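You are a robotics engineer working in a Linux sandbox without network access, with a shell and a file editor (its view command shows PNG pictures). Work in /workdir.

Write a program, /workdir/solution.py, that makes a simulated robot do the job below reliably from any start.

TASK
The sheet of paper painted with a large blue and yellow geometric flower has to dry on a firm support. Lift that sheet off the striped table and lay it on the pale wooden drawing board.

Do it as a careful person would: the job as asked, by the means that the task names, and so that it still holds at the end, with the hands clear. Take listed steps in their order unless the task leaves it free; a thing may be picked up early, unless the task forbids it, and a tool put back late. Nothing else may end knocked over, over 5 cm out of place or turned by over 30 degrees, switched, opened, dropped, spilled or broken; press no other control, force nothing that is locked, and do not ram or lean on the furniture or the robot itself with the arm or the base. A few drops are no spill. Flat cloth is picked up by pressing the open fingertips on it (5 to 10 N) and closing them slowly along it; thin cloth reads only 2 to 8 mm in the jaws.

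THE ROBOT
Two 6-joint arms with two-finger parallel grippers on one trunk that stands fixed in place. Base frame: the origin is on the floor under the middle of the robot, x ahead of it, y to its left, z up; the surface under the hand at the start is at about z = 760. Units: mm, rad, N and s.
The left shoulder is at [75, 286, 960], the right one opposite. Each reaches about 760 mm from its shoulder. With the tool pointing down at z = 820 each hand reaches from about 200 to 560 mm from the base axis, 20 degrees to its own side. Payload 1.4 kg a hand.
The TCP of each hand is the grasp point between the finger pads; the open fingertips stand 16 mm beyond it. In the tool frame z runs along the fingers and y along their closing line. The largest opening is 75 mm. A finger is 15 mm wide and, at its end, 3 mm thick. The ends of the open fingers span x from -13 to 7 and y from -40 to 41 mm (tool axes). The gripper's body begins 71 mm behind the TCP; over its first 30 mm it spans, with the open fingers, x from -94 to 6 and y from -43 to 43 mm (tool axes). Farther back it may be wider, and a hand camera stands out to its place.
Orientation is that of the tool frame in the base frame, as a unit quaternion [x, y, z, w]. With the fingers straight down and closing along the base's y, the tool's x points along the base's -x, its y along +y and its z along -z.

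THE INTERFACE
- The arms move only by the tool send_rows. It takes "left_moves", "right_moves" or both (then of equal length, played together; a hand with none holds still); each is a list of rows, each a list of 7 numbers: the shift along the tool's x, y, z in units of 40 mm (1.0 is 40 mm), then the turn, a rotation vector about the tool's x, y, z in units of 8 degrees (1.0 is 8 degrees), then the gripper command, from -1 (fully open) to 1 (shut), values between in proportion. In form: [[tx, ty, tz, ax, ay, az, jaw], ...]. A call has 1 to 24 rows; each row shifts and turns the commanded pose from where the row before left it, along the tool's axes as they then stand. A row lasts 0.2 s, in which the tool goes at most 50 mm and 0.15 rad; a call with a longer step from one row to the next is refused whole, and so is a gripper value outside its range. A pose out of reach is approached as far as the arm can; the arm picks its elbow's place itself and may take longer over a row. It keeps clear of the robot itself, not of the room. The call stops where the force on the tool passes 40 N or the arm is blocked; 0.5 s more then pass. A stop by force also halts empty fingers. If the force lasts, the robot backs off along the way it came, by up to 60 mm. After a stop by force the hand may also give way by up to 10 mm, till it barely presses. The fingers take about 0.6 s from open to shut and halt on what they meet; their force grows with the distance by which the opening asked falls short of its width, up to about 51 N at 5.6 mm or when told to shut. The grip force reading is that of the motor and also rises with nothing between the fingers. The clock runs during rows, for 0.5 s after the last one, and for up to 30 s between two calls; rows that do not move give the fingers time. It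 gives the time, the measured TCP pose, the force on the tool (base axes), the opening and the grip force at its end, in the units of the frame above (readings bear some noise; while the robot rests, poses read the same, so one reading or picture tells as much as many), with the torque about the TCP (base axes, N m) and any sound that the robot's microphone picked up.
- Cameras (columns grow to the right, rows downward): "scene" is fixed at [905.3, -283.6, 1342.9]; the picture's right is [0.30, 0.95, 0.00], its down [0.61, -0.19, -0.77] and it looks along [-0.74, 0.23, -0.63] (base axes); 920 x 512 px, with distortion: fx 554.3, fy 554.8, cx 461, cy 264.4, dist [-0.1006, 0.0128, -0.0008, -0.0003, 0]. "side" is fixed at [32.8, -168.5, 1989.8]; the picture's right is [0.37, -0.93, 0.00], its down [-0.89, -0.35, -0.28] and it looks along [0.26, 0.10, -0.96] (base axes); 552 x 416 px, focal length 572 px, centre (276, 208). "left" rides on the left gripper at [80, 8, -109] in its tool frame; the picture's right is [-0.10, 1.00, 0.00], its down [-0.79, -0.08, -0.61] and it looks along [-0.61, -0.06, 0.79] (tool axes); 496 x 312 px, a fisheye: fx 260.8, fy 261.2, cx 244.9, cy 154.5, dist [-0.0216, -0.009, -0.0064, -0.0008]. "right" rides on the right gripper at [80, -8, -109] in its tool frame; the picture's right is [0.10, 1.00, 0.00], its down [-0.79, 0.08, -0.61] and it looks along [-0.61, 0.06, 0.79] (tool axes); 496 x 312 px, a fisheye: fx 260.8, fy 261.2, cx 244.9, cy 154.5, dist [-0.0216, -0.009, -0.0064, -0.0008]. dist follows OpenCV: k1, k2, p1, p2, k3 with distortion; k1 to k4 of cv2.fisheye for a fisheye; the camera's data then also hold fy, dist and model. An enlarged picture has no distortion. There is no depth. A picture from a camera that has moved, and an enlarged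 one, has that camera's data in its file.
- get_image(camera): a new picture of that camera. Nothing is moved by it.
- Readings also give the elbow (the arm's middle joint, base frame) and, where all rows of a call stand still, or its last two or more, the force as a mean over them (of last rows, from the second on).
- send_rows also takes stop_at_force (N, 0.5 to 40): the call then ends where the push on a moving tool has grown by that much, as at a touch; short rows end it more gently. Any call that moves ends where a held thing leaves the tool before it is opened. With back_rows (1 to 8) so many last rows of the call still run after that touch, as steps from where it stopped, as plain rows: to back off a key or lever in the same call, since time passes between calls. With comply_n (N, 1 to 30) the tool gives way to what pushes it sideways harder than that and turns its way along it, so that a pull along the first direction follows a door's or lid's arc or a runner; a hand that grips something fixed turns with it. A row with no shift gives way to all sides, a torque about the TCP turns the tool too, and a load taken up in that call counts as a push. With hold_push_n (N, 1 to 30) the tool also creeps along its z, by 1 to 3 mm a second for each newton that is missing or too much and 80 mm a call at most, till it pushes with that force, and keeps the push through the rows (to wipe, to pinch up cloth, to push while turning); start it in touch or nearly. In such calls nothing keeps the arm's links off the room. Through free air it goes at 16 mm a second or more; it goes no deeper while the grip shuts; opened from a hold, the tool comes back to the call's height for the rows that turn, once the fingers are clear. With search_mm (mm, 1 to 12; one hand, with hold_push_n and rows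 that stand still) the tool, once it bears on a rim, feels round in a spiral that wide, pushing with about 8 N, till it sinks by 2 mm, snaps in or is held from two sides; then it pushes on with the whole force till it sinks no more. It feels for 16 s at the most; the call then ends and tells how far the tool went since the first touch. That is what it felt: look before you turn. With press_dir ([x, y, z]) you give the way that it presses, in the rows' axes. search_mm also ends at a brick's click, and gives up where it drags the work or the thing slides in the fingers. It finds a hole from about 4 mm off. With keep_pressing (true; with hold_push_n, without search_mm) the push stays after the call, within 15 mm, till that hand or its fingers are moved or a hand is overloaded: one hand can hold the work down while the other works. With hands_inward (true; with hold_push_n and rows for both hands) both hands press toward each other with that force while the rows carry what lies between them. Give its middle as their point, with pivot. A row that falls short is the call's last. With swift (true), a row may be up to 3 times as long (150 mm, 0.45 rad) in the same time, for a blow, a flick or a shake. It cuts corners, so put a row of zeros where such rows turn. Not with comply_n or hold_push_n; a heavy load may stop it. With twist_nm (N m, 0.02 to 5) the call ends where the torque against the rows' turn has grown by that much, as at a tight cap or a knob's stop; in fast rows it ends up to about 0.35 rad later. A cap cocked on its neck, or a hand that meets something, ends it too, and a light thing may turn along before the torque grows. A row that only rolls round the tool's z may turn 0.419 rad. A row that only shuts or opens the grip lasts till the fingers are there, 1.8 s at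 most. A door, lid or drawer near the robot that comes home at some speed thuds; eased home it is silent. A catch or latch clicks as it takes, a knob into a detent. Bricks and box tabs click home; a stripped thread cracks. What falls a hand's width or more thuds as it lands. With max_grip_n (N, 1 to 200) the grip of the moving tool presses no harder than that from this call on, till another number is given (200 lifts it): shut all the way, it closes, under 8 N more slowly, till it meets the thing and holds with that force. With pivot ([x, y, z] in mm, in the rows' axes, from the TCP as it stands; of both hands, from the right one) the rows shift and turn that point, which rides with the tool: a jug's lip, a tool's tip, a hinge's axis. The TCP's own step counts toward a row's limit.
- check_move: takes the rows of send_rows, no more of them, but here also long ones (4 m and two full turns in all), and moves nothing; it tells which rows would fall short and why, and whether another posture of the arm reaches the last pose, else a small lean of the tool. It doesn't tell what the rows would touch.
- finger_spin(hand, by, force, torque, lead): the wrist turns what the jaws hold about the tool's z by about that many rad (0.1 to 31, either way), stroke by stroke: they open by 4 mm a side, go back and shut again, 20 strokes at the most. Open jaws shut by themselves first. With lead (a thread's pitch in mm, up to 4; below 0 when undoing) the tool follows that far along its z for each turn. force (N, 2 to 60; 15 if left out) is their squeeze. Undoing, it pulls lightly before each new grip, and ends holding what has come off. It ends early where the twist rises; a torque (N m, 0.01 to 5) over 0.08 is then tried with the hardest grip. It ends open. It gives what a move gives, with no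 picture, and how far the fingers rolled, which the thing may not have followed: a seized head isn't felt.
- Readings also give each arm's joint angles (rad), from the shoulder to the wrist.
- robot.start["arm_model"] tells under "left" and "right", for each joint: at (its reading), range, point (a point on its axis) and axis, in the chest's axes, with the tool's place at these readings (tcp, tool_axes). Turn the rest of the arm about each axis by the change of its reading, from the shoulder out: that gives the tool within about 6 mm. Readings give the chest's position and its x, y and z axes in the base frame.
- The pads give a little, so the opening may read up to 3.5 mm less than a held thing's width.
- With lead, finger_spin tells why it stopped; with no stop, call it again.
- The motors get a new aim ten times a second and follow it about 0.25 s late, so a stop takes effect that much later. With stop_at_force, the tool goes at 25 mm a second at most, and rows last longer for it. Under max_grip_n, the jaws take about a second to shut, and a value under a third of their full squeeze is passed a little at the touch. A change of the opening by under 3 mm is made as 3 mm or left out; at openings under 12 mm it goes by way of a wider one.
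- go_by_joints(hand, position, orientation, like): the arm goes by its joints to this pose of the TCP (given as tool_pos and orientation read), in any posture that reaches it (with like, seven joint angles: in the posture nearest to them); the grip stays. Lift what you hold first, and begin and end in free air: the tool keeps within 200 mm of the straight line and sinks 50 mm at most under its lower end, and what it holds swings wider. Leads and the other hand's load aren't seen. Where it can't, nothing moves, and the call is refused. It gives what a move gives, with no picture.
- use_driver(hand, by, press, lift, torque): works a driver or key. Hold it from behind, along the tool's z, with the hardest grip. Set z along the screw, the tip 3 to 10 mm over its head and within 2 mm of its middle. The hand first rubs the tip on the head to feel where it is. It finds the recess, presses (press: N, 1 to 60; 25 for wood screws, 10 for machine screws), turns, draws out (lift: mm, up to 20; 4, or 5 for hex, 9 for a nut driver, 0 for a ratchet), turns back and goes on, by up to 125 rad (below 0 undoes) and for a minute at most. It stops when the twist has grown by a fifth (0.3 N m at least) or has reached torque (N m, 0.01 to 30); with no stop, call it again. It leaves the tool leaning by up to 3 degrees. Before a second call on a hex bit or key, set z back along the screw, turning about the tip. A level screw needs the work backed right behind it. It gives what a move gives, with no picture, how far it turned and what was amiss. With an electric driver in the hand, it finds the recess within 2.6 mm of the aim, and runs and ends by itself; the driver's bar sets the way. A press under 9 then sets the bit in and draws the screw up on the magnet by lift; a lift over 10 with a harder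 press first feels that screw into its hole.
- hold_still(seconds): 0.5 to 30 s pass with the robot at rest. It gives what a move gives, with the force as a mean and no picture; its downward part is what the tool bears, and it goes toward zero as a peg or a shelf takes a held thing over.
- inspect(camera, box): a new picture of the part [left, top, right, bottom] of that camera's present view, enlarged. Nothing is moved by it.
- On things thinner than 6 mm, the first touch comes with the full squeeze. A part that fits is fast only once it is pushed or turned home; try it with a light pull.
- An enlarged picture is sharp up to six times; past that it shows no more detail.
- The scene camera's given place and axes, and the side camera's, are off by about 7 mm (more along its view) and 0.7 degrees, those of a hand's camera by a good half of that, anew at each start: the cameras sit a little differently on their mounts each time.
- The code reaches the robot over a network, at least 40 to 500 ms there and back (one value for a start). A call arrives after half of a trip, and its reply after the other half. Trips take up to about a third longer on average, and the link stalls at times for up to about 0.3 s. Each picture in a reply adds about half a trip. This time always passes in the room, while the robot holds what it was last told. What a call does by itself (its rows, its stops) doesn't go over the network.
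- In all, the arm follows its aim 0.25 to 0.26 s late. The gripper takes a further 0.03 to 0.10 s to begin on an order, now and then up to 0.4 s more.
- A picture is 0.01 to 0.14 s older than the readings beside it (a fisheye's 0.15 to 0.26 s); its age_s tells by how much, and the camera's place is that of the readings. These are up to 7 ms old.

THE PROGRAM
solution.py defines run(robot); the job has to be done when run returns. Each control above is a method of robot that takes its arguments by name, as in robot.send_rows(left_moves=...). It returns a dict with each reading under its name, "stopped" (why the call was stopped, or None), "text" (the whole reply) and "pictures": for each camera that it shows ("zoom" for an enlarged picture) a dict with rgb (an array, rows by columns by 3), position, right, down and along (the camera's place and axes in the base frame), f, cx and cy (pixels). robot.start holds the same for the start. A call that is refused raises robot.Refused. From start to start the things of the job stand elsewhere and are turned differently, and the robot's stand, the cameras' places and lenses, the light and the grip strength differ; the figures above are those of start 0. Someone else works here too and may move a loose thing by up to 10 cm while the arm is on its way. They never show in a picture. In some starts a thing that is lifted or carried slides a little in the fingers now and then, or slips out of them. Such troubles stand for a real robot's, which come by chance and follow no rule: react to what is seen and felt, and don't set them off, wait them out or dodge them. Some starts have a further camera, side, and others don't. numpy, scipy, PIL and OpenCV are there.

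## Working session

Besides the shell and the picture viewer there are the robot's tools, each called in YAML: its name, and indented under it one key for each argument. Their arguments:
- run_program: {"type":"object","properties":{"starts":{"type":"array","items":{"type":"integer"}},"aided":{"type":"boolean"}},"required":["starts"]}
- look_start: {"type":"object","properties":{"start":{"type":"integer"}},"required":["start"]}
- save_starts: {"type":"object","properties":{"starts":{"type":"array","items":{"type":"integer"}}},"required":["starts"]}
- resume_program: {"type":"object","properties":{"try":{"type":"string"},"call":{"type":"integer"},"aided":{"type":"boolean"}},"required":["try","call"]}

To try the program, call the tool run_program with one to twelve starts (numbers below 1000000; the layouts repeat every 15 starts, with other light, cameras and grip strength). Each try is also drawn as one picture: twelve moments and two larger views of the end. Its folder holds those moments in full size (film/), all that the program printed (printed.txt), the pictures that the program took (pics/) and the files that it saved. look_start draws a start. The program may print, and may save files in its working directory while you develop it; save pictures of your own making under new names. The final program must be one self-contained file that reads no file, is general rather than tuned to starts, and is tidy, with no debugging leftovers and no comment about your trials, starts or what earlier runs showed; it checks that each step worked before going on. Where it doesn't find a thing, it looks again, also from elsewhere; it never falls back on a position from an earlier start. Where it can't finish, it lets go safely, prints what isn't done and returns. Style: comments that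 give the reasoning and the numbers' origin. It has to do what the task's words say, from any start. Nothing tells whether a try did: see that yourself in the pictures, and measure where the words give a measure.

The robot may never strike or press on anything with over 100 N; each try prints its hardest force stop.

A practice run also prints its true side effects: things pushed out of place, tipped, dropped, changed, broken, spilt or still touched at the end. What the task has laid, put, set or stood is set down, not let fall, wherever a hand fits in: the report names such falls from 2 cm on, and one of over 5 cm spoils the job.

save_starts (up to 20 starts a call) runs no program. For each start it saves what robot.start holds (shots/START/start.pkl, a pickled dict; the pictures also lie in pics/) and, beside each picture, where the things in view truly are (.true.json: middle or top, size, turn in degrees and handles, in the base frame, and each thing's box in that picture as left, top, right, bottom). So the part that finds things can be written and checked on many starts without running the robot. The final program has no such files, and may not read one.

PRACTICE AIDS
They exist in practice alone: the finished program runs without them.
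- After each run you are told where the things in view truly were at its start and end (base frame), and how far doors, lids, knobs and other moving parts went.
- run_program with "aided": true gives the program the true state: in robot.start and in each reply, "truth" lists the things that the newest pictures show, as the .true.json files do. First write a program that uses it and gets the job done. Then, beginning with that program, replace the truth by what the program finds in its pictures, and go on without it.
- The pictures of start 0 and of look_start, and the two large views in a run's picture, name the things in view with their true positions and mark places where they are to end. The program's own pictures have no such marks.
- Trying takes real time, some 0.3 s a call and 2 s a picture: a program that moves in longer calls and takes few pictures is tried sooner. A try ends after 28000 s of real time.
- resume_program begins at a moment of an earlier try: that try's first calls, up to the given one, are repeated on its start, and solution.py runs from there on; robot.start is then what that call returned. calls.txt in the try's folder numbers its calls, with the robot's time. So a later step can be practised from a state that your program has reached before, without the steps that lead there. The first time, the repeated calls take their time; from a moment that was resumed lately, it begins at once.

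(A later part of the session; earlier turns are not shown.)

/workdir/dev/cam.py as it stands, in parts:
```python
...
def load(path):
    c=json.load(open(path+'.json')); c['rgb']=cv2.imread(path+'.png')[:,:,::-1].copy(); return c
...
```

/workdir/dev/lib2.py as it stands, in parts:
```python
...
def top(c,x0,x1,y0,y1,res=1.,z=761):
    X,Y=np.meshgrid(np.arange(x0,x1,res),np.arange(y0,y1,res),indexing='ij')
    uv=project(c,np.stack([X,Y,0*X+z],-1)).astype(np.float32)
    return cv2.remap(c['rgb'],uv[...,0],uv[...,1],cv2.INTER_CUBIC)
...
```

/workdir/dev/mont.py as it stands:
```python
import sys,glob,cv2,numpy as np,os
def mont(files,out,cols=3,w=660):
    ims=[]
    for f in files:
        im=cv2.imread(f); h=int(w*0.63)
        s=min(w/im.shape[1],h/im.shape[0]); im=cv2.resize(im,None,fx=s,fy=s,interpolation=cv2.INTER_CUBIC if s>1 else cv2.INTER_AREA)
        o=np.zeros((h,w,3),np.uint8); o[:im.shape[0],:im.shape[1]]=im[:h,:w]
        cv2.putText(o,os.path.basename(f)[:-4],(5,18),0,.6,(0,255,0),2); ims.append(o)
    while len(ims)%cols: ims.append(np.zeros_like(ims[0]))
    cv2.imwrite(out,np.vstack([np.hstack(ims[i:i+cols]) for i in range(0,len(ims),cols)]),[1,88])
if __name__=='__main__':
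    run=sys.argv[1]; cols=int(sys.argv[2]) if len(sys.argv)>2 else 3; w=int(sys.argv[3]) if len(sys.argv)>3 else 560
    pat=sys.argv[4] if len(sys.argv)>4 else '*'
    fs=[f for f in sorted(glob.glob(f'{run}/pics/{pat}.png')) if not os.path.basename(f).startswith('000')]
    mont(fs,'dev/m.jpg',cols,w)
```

View /workdir/dev/m.jpg

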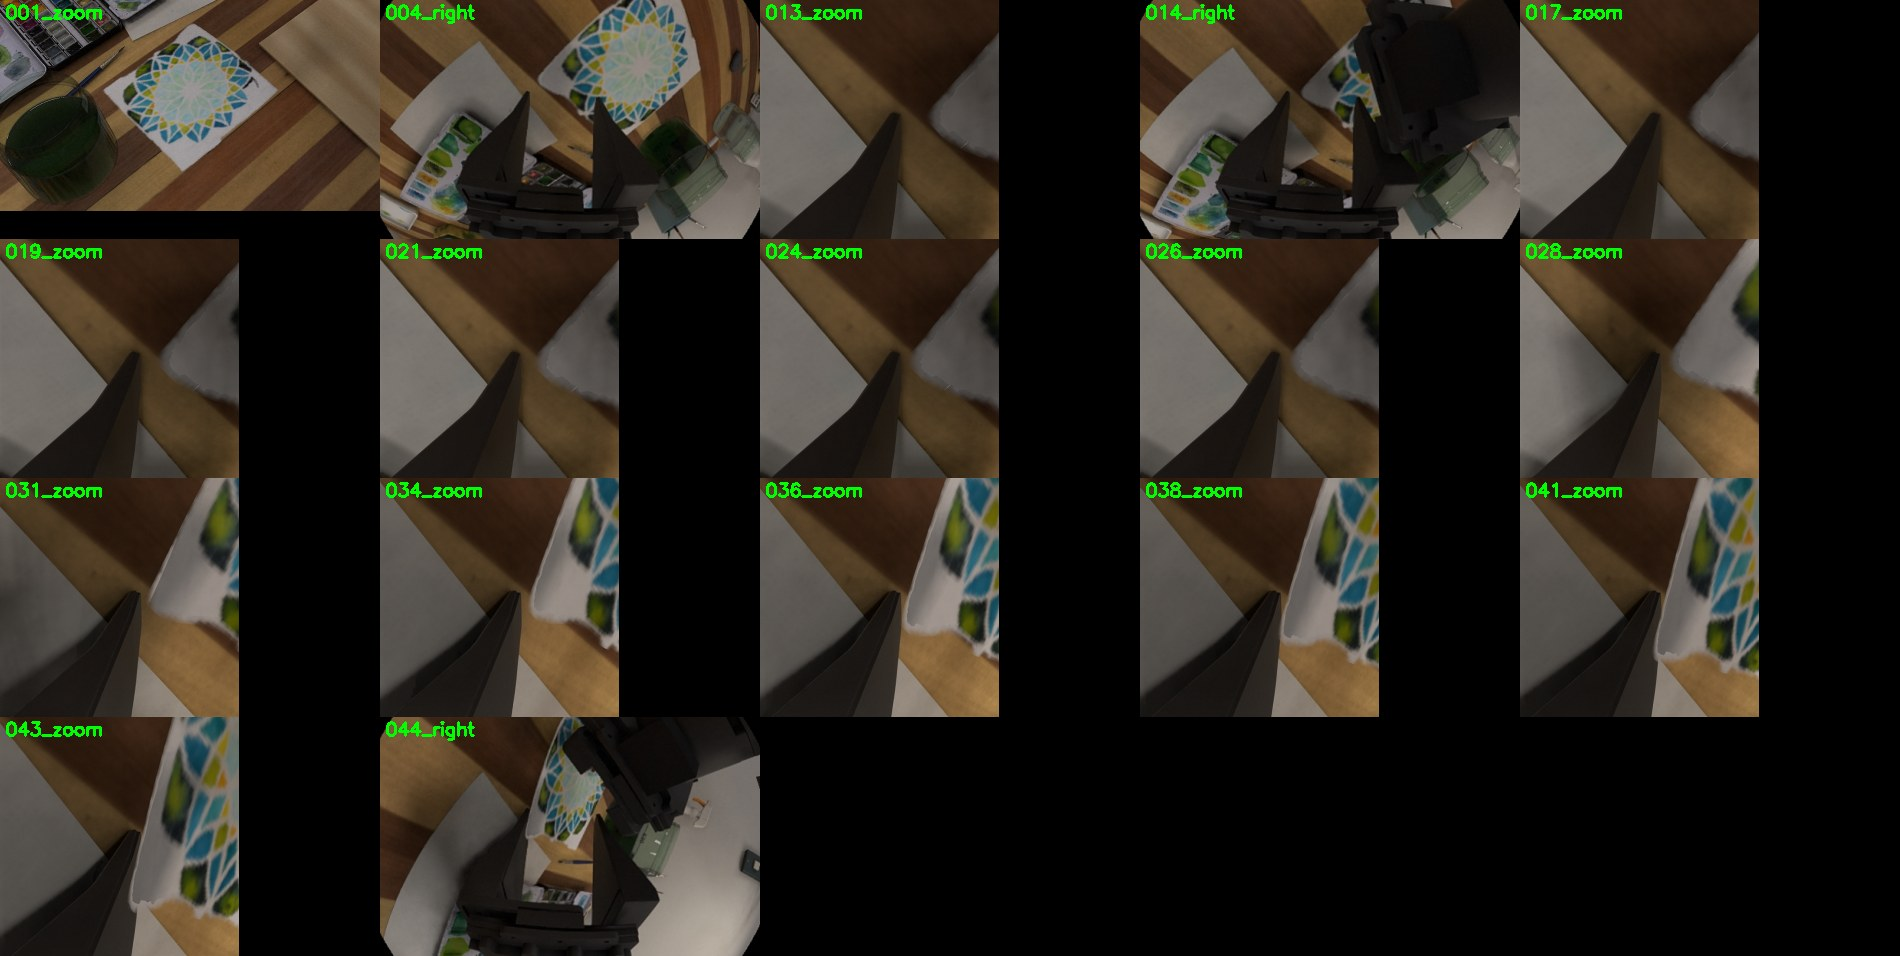

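View /workdir/runs/015_start7/film.png

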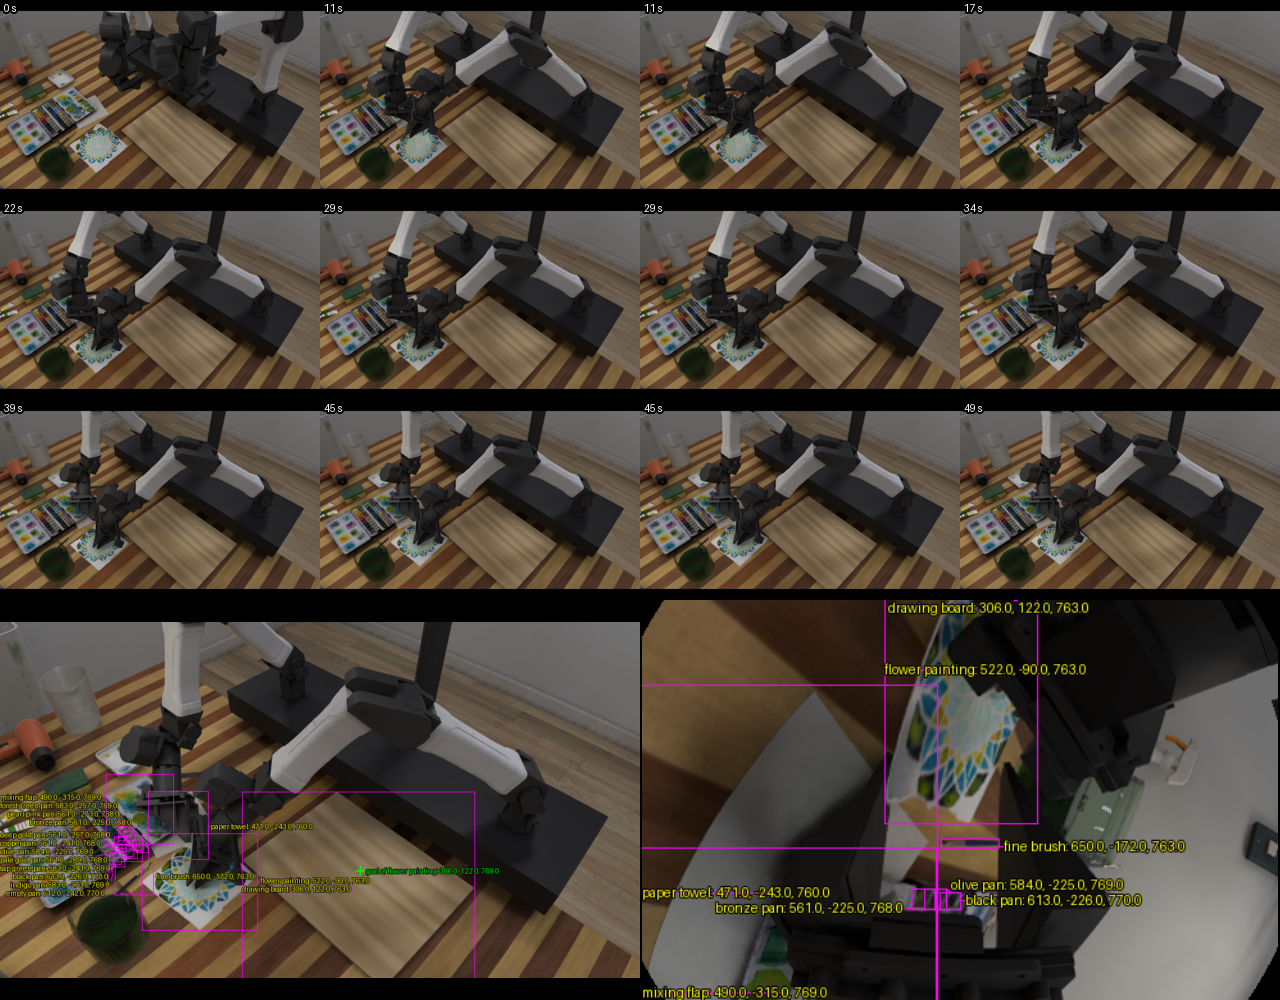

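```bash
cd /workdir; python3 - <<'E'
import cv2,numpy as np,glob
fs=sorted(glob.glob('runs/015_start7/film/*'));print(fs)
ims=[]
for f in (fs[0],fs[1],fs[5],fs[-1]):
    a=cv2.imread(f); print(a.shape); h,w=a.shape[:2]
    a=a[int(h*.2):int(h*.95),int(w*.05):int(w*.55)]
    ims.append(cv2.resize(np.clip((a/255.)**.55*280,0,255).astype(np.uint8),(900,750),interpolation=cv2.INTER_CUBIC))
cv2.imwrite('dev/m.jpg',np.vstack([np.hstack(ims[:2]),np.hstack(ims[2:])]))
E
```

```text
['runs/015_start7/film/00_0s.png', 'runs/015_start7/film/01_11s.png', 'runs/015_start7/film/02_11s.png', 'runs/015_start7/film/03_17s.png', 'runs/015_start7/film/04_22s.png', 'runs/015_start7/film/05_29s.png', 'runs/015_start7/film/06_29s.png', 'runs/015_start7/film/07_34s.png', 'runs/015_start7/film/08_39s.png', 'runs/015_start7/film/09_45s.png', 'runs/015_start7/film/10_45s.png', 'runs/015_start7/film/11_49s.png']
(400, 640, 3)
(400, 640, 3)
(400, 640, 3)
(400, 640, 3)
```

View /workdir/dev/m.jpg

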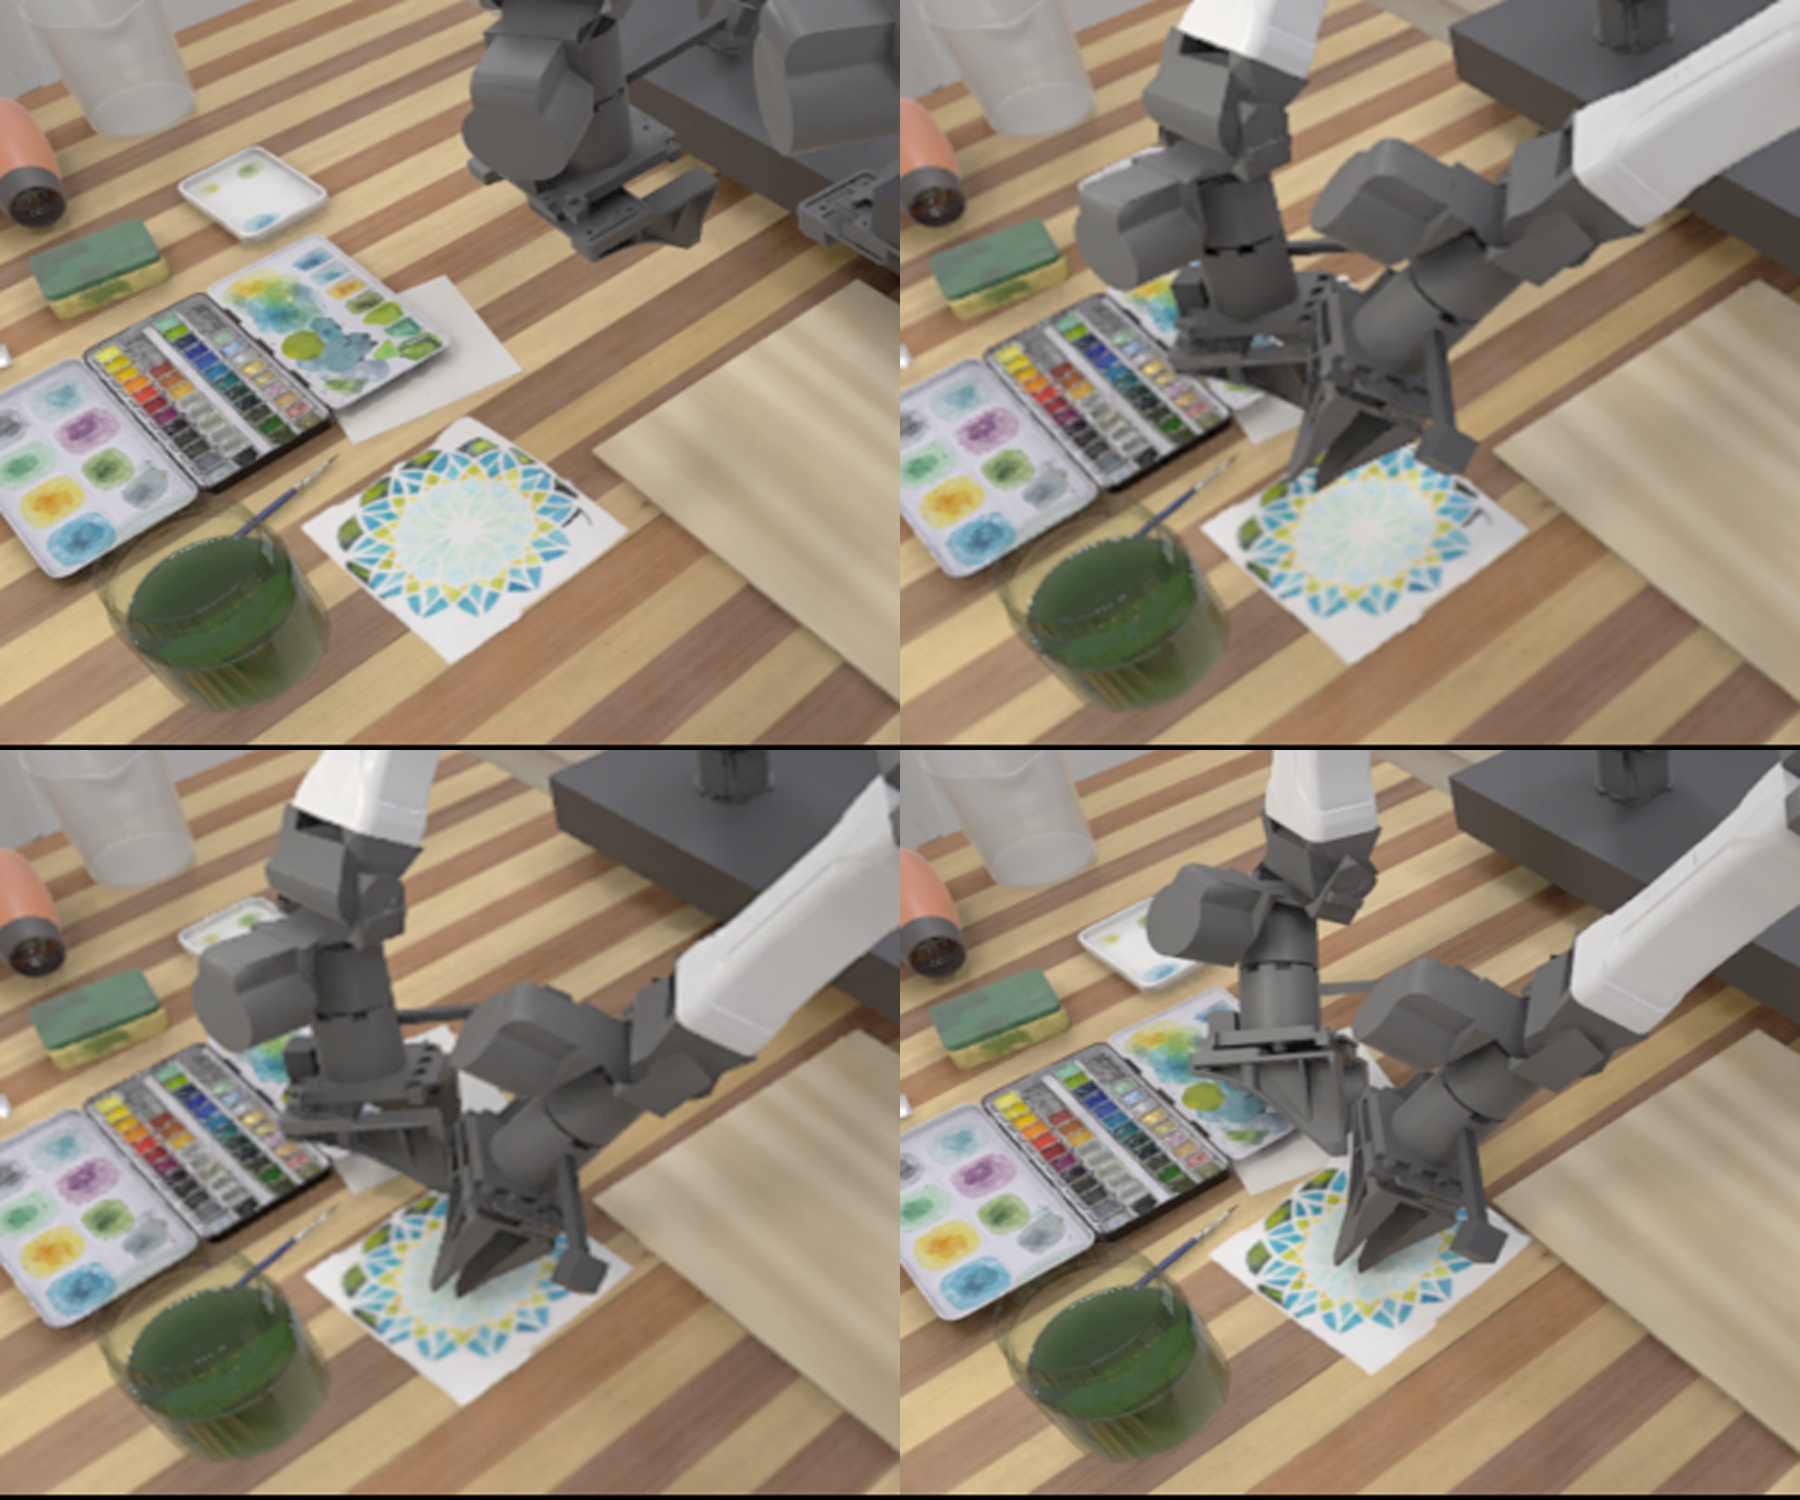

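```bash
cd /workdir; python3 - <<'E'
import sys; sys.path.insert(0,'dev')
from mont import mont
import glob,cv2,numpy as np
for cam,out in (('right','dev/ov0.jpg'),('scene','dev/ov1.jpg')):
    ims=[]
    for s in range(20):
        f=glob.glob(f'shots/{s}/pics/*{cam}.png')[0]; im=cv2.resize(cv2.imread(f),(400,250),interpolation=cv2.INTER_AREA); cv2.putText(im,str(s),(5,20),0,.7,(0,255,0),2); ims.append(im)
    cv2.imwrite(out,np.vstack([np.hstack(ims[i:i+5]) for i in range(0,20,5)]))
E
```

```text
(no output)
```

View /workdir/dev/ov0.jpg

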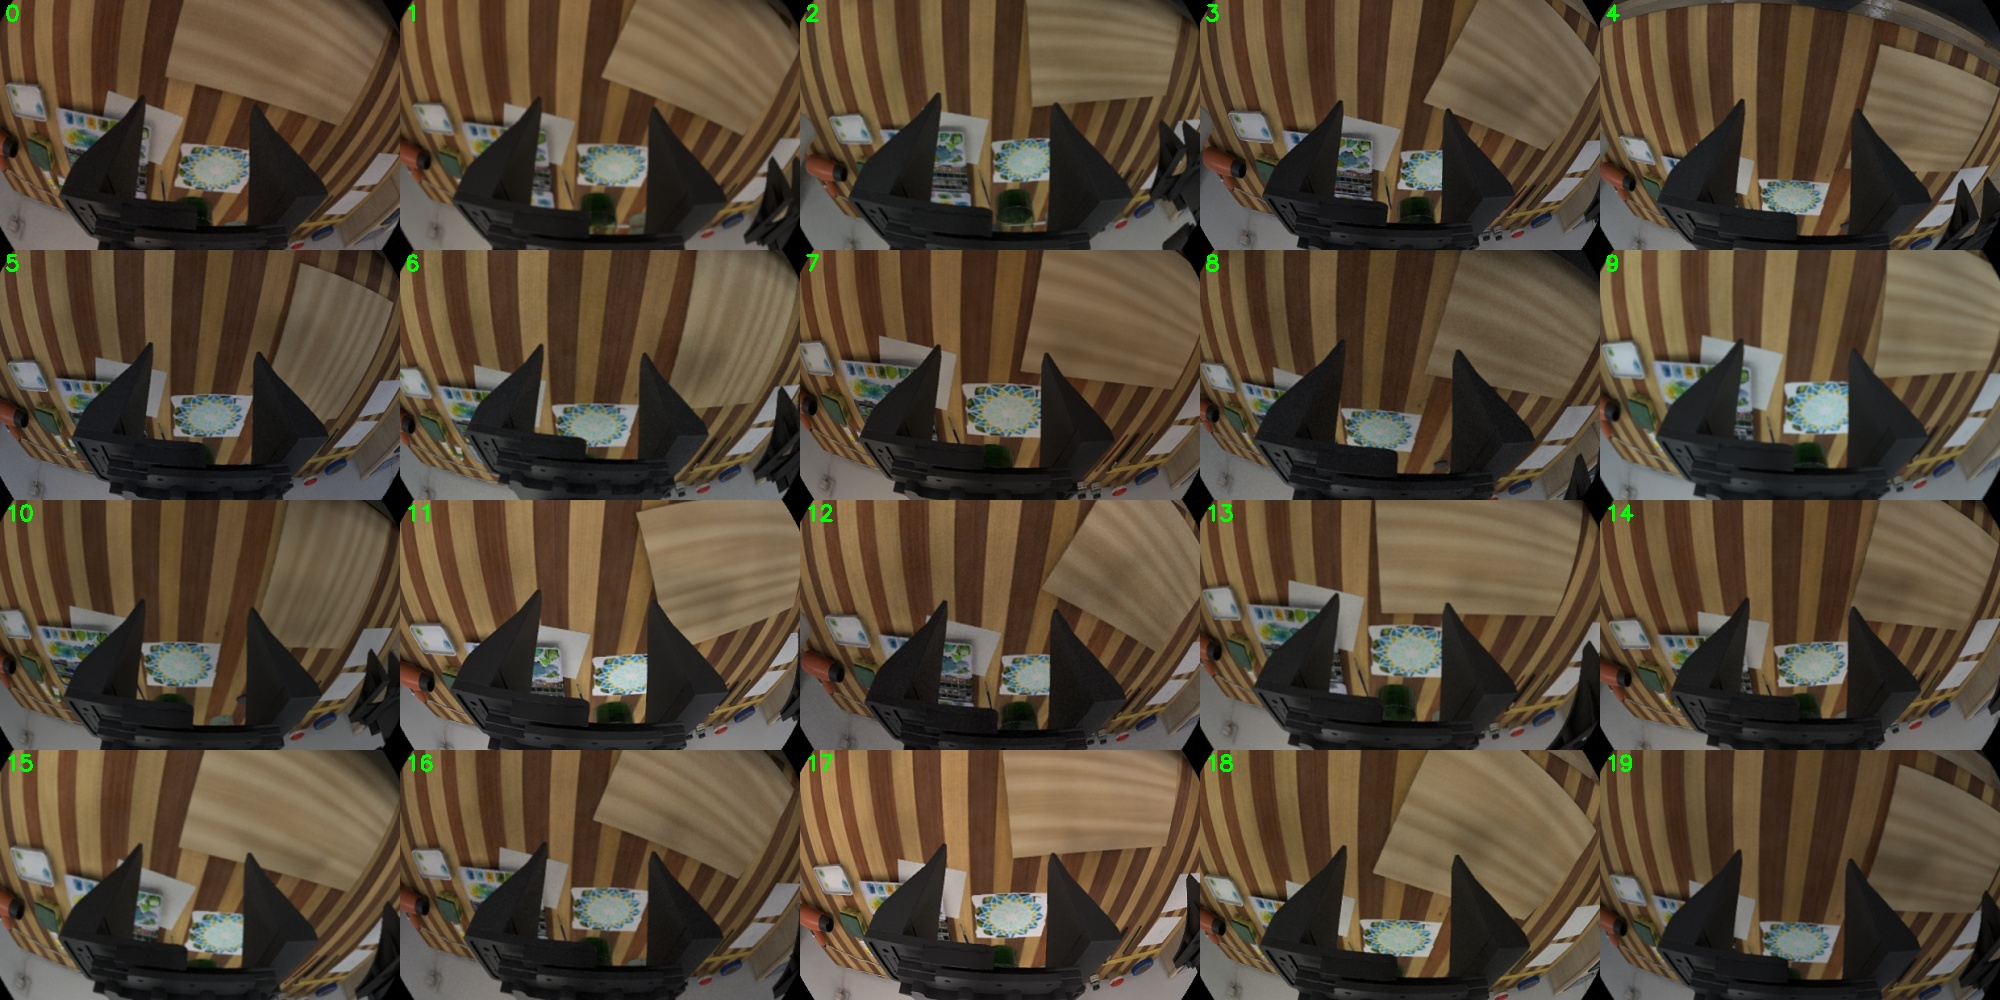

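View /workdir/dev/ov1.jpg

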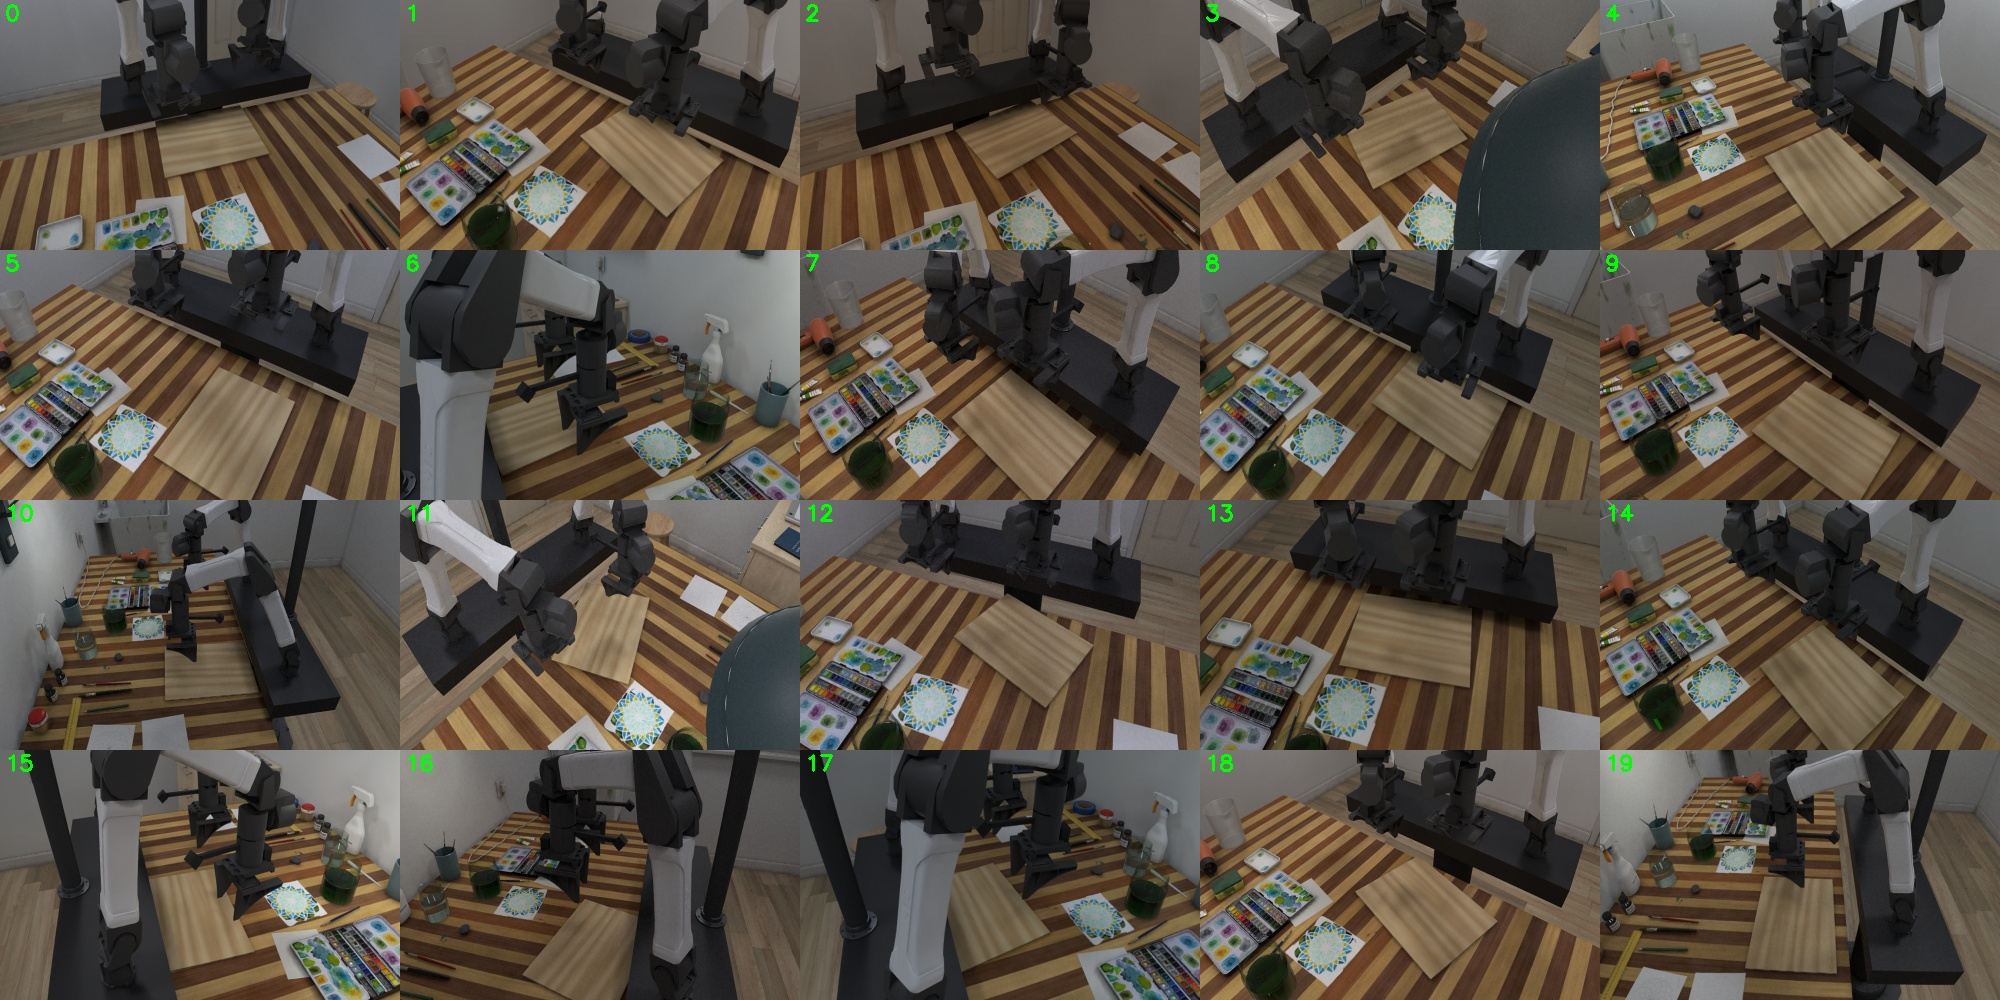

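```bash
cd /workdir; cat > dev/v1.py <<'E'
exec(open('dev/lib1.py').read()); exec(open('dev/lib2.py').read())
import sys
rows=[]
for s in [int(a) for a in sys.argv[1:]]:
    S=pickle.load(open(f'shots/{s}/start.pkl','rb')); row=[]
    for cam in ('scene','side','right','left'):
        c=S['pictures'][cam]; t=top(c,100,760,-300,420,3.).astype(np.float32)
        ok=t.sum(2)>0; t=cv2.GaussianBlur(t,(0,0),.8)+3
        L=np.log(t); br=L[...,2]-L[...,0]; gr=L[...,1]-L[...,0]
        wood=ok&(br<-.3)
        b0,g0=np.median(br[wood]),np.median(gr[wood]); print(s,cam,round(b0,2),round(g0,2),np.percentile(t[...,0][wood],[10,50,90]).round())
        f=lambda x:cv2.applyColorMap(np.clip(x*255,0,255).astype(np.uint8),cv2.COLORMAP_JET)
        row+= [np.clip(t[...,::-1]*1.4,0,255).astype(np.uint8),f((br-b0)/1.3+.25)]
    rows.append(np.hstack(row))
cv2.imwrite('dev/m.jpg',np.vstack(rows))
E
python3 dev/v1.py 0 2 6 8 10 11 17
```

```text
0 scene -0.6 -0.22 [ 63. 101. 136.]
0 side -0.53 -0.2 [ 71. 108. 138.]
0 right -0.72 -0.29 [ 58.  97. 128.]
0 left -0.57 -0.21 [ 64. 100. 131.]
2 scene -0.79 -0.3 [ 56.  92. 125.]
2 side -0.68 -0.24 [ 77. 122. 157.]
2 right -0.64 -0.21 [ 64. 101. 129.]
2 left -0.73 -0.26 [ 29.  83. 115.]
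6 scene -0.62 -0.21 [ 61.  96. 121.]
6 side -0.66 -0.25 [ 67. 102. 136.]
6 right -0.6 -0.2 [ 65. 105. 131.]
6 left -0.7 -0.25 [ 41.  88. 112.]
8 scene -0.6 -0.22 [ 60. 102. 128.]
8 side -0.79 -0.31 [ 58.  94. 129.]
8 right -0.6 -0.2 [ 59.  95. 114.]
8 left -0.65 -0.24 [ 62.  92. 122.]
10 scene -0.61 -0.21 [ 52.  86. 116.]
10 side -0.76 -0.3 [ 62.  97. 118.]
10 right -0.63 -0.22 [ 58.  92. 113.]
10 left -0.69 -0.23 [46. 75. 93.]
11 scene -0.61 -0.22 [ 85. 136. 166.]
11 side -0.64 -0.24 [ 74. 117. 144.]
11 right -0.58 -0.21 [ 76. 127. 148.]
11 left -0.65 -0.24 [ 69. 117. 148.]
17 scene -0.58 -0.19 [ 59.  93. 117.]
17 side -0.66 -0.25 [ 76. 119. 156.]
17 right -0.69 -0.27 [ 81. 129. 166.]
17 left -0.67 -0.25 [ 50.  86. 113.]
```

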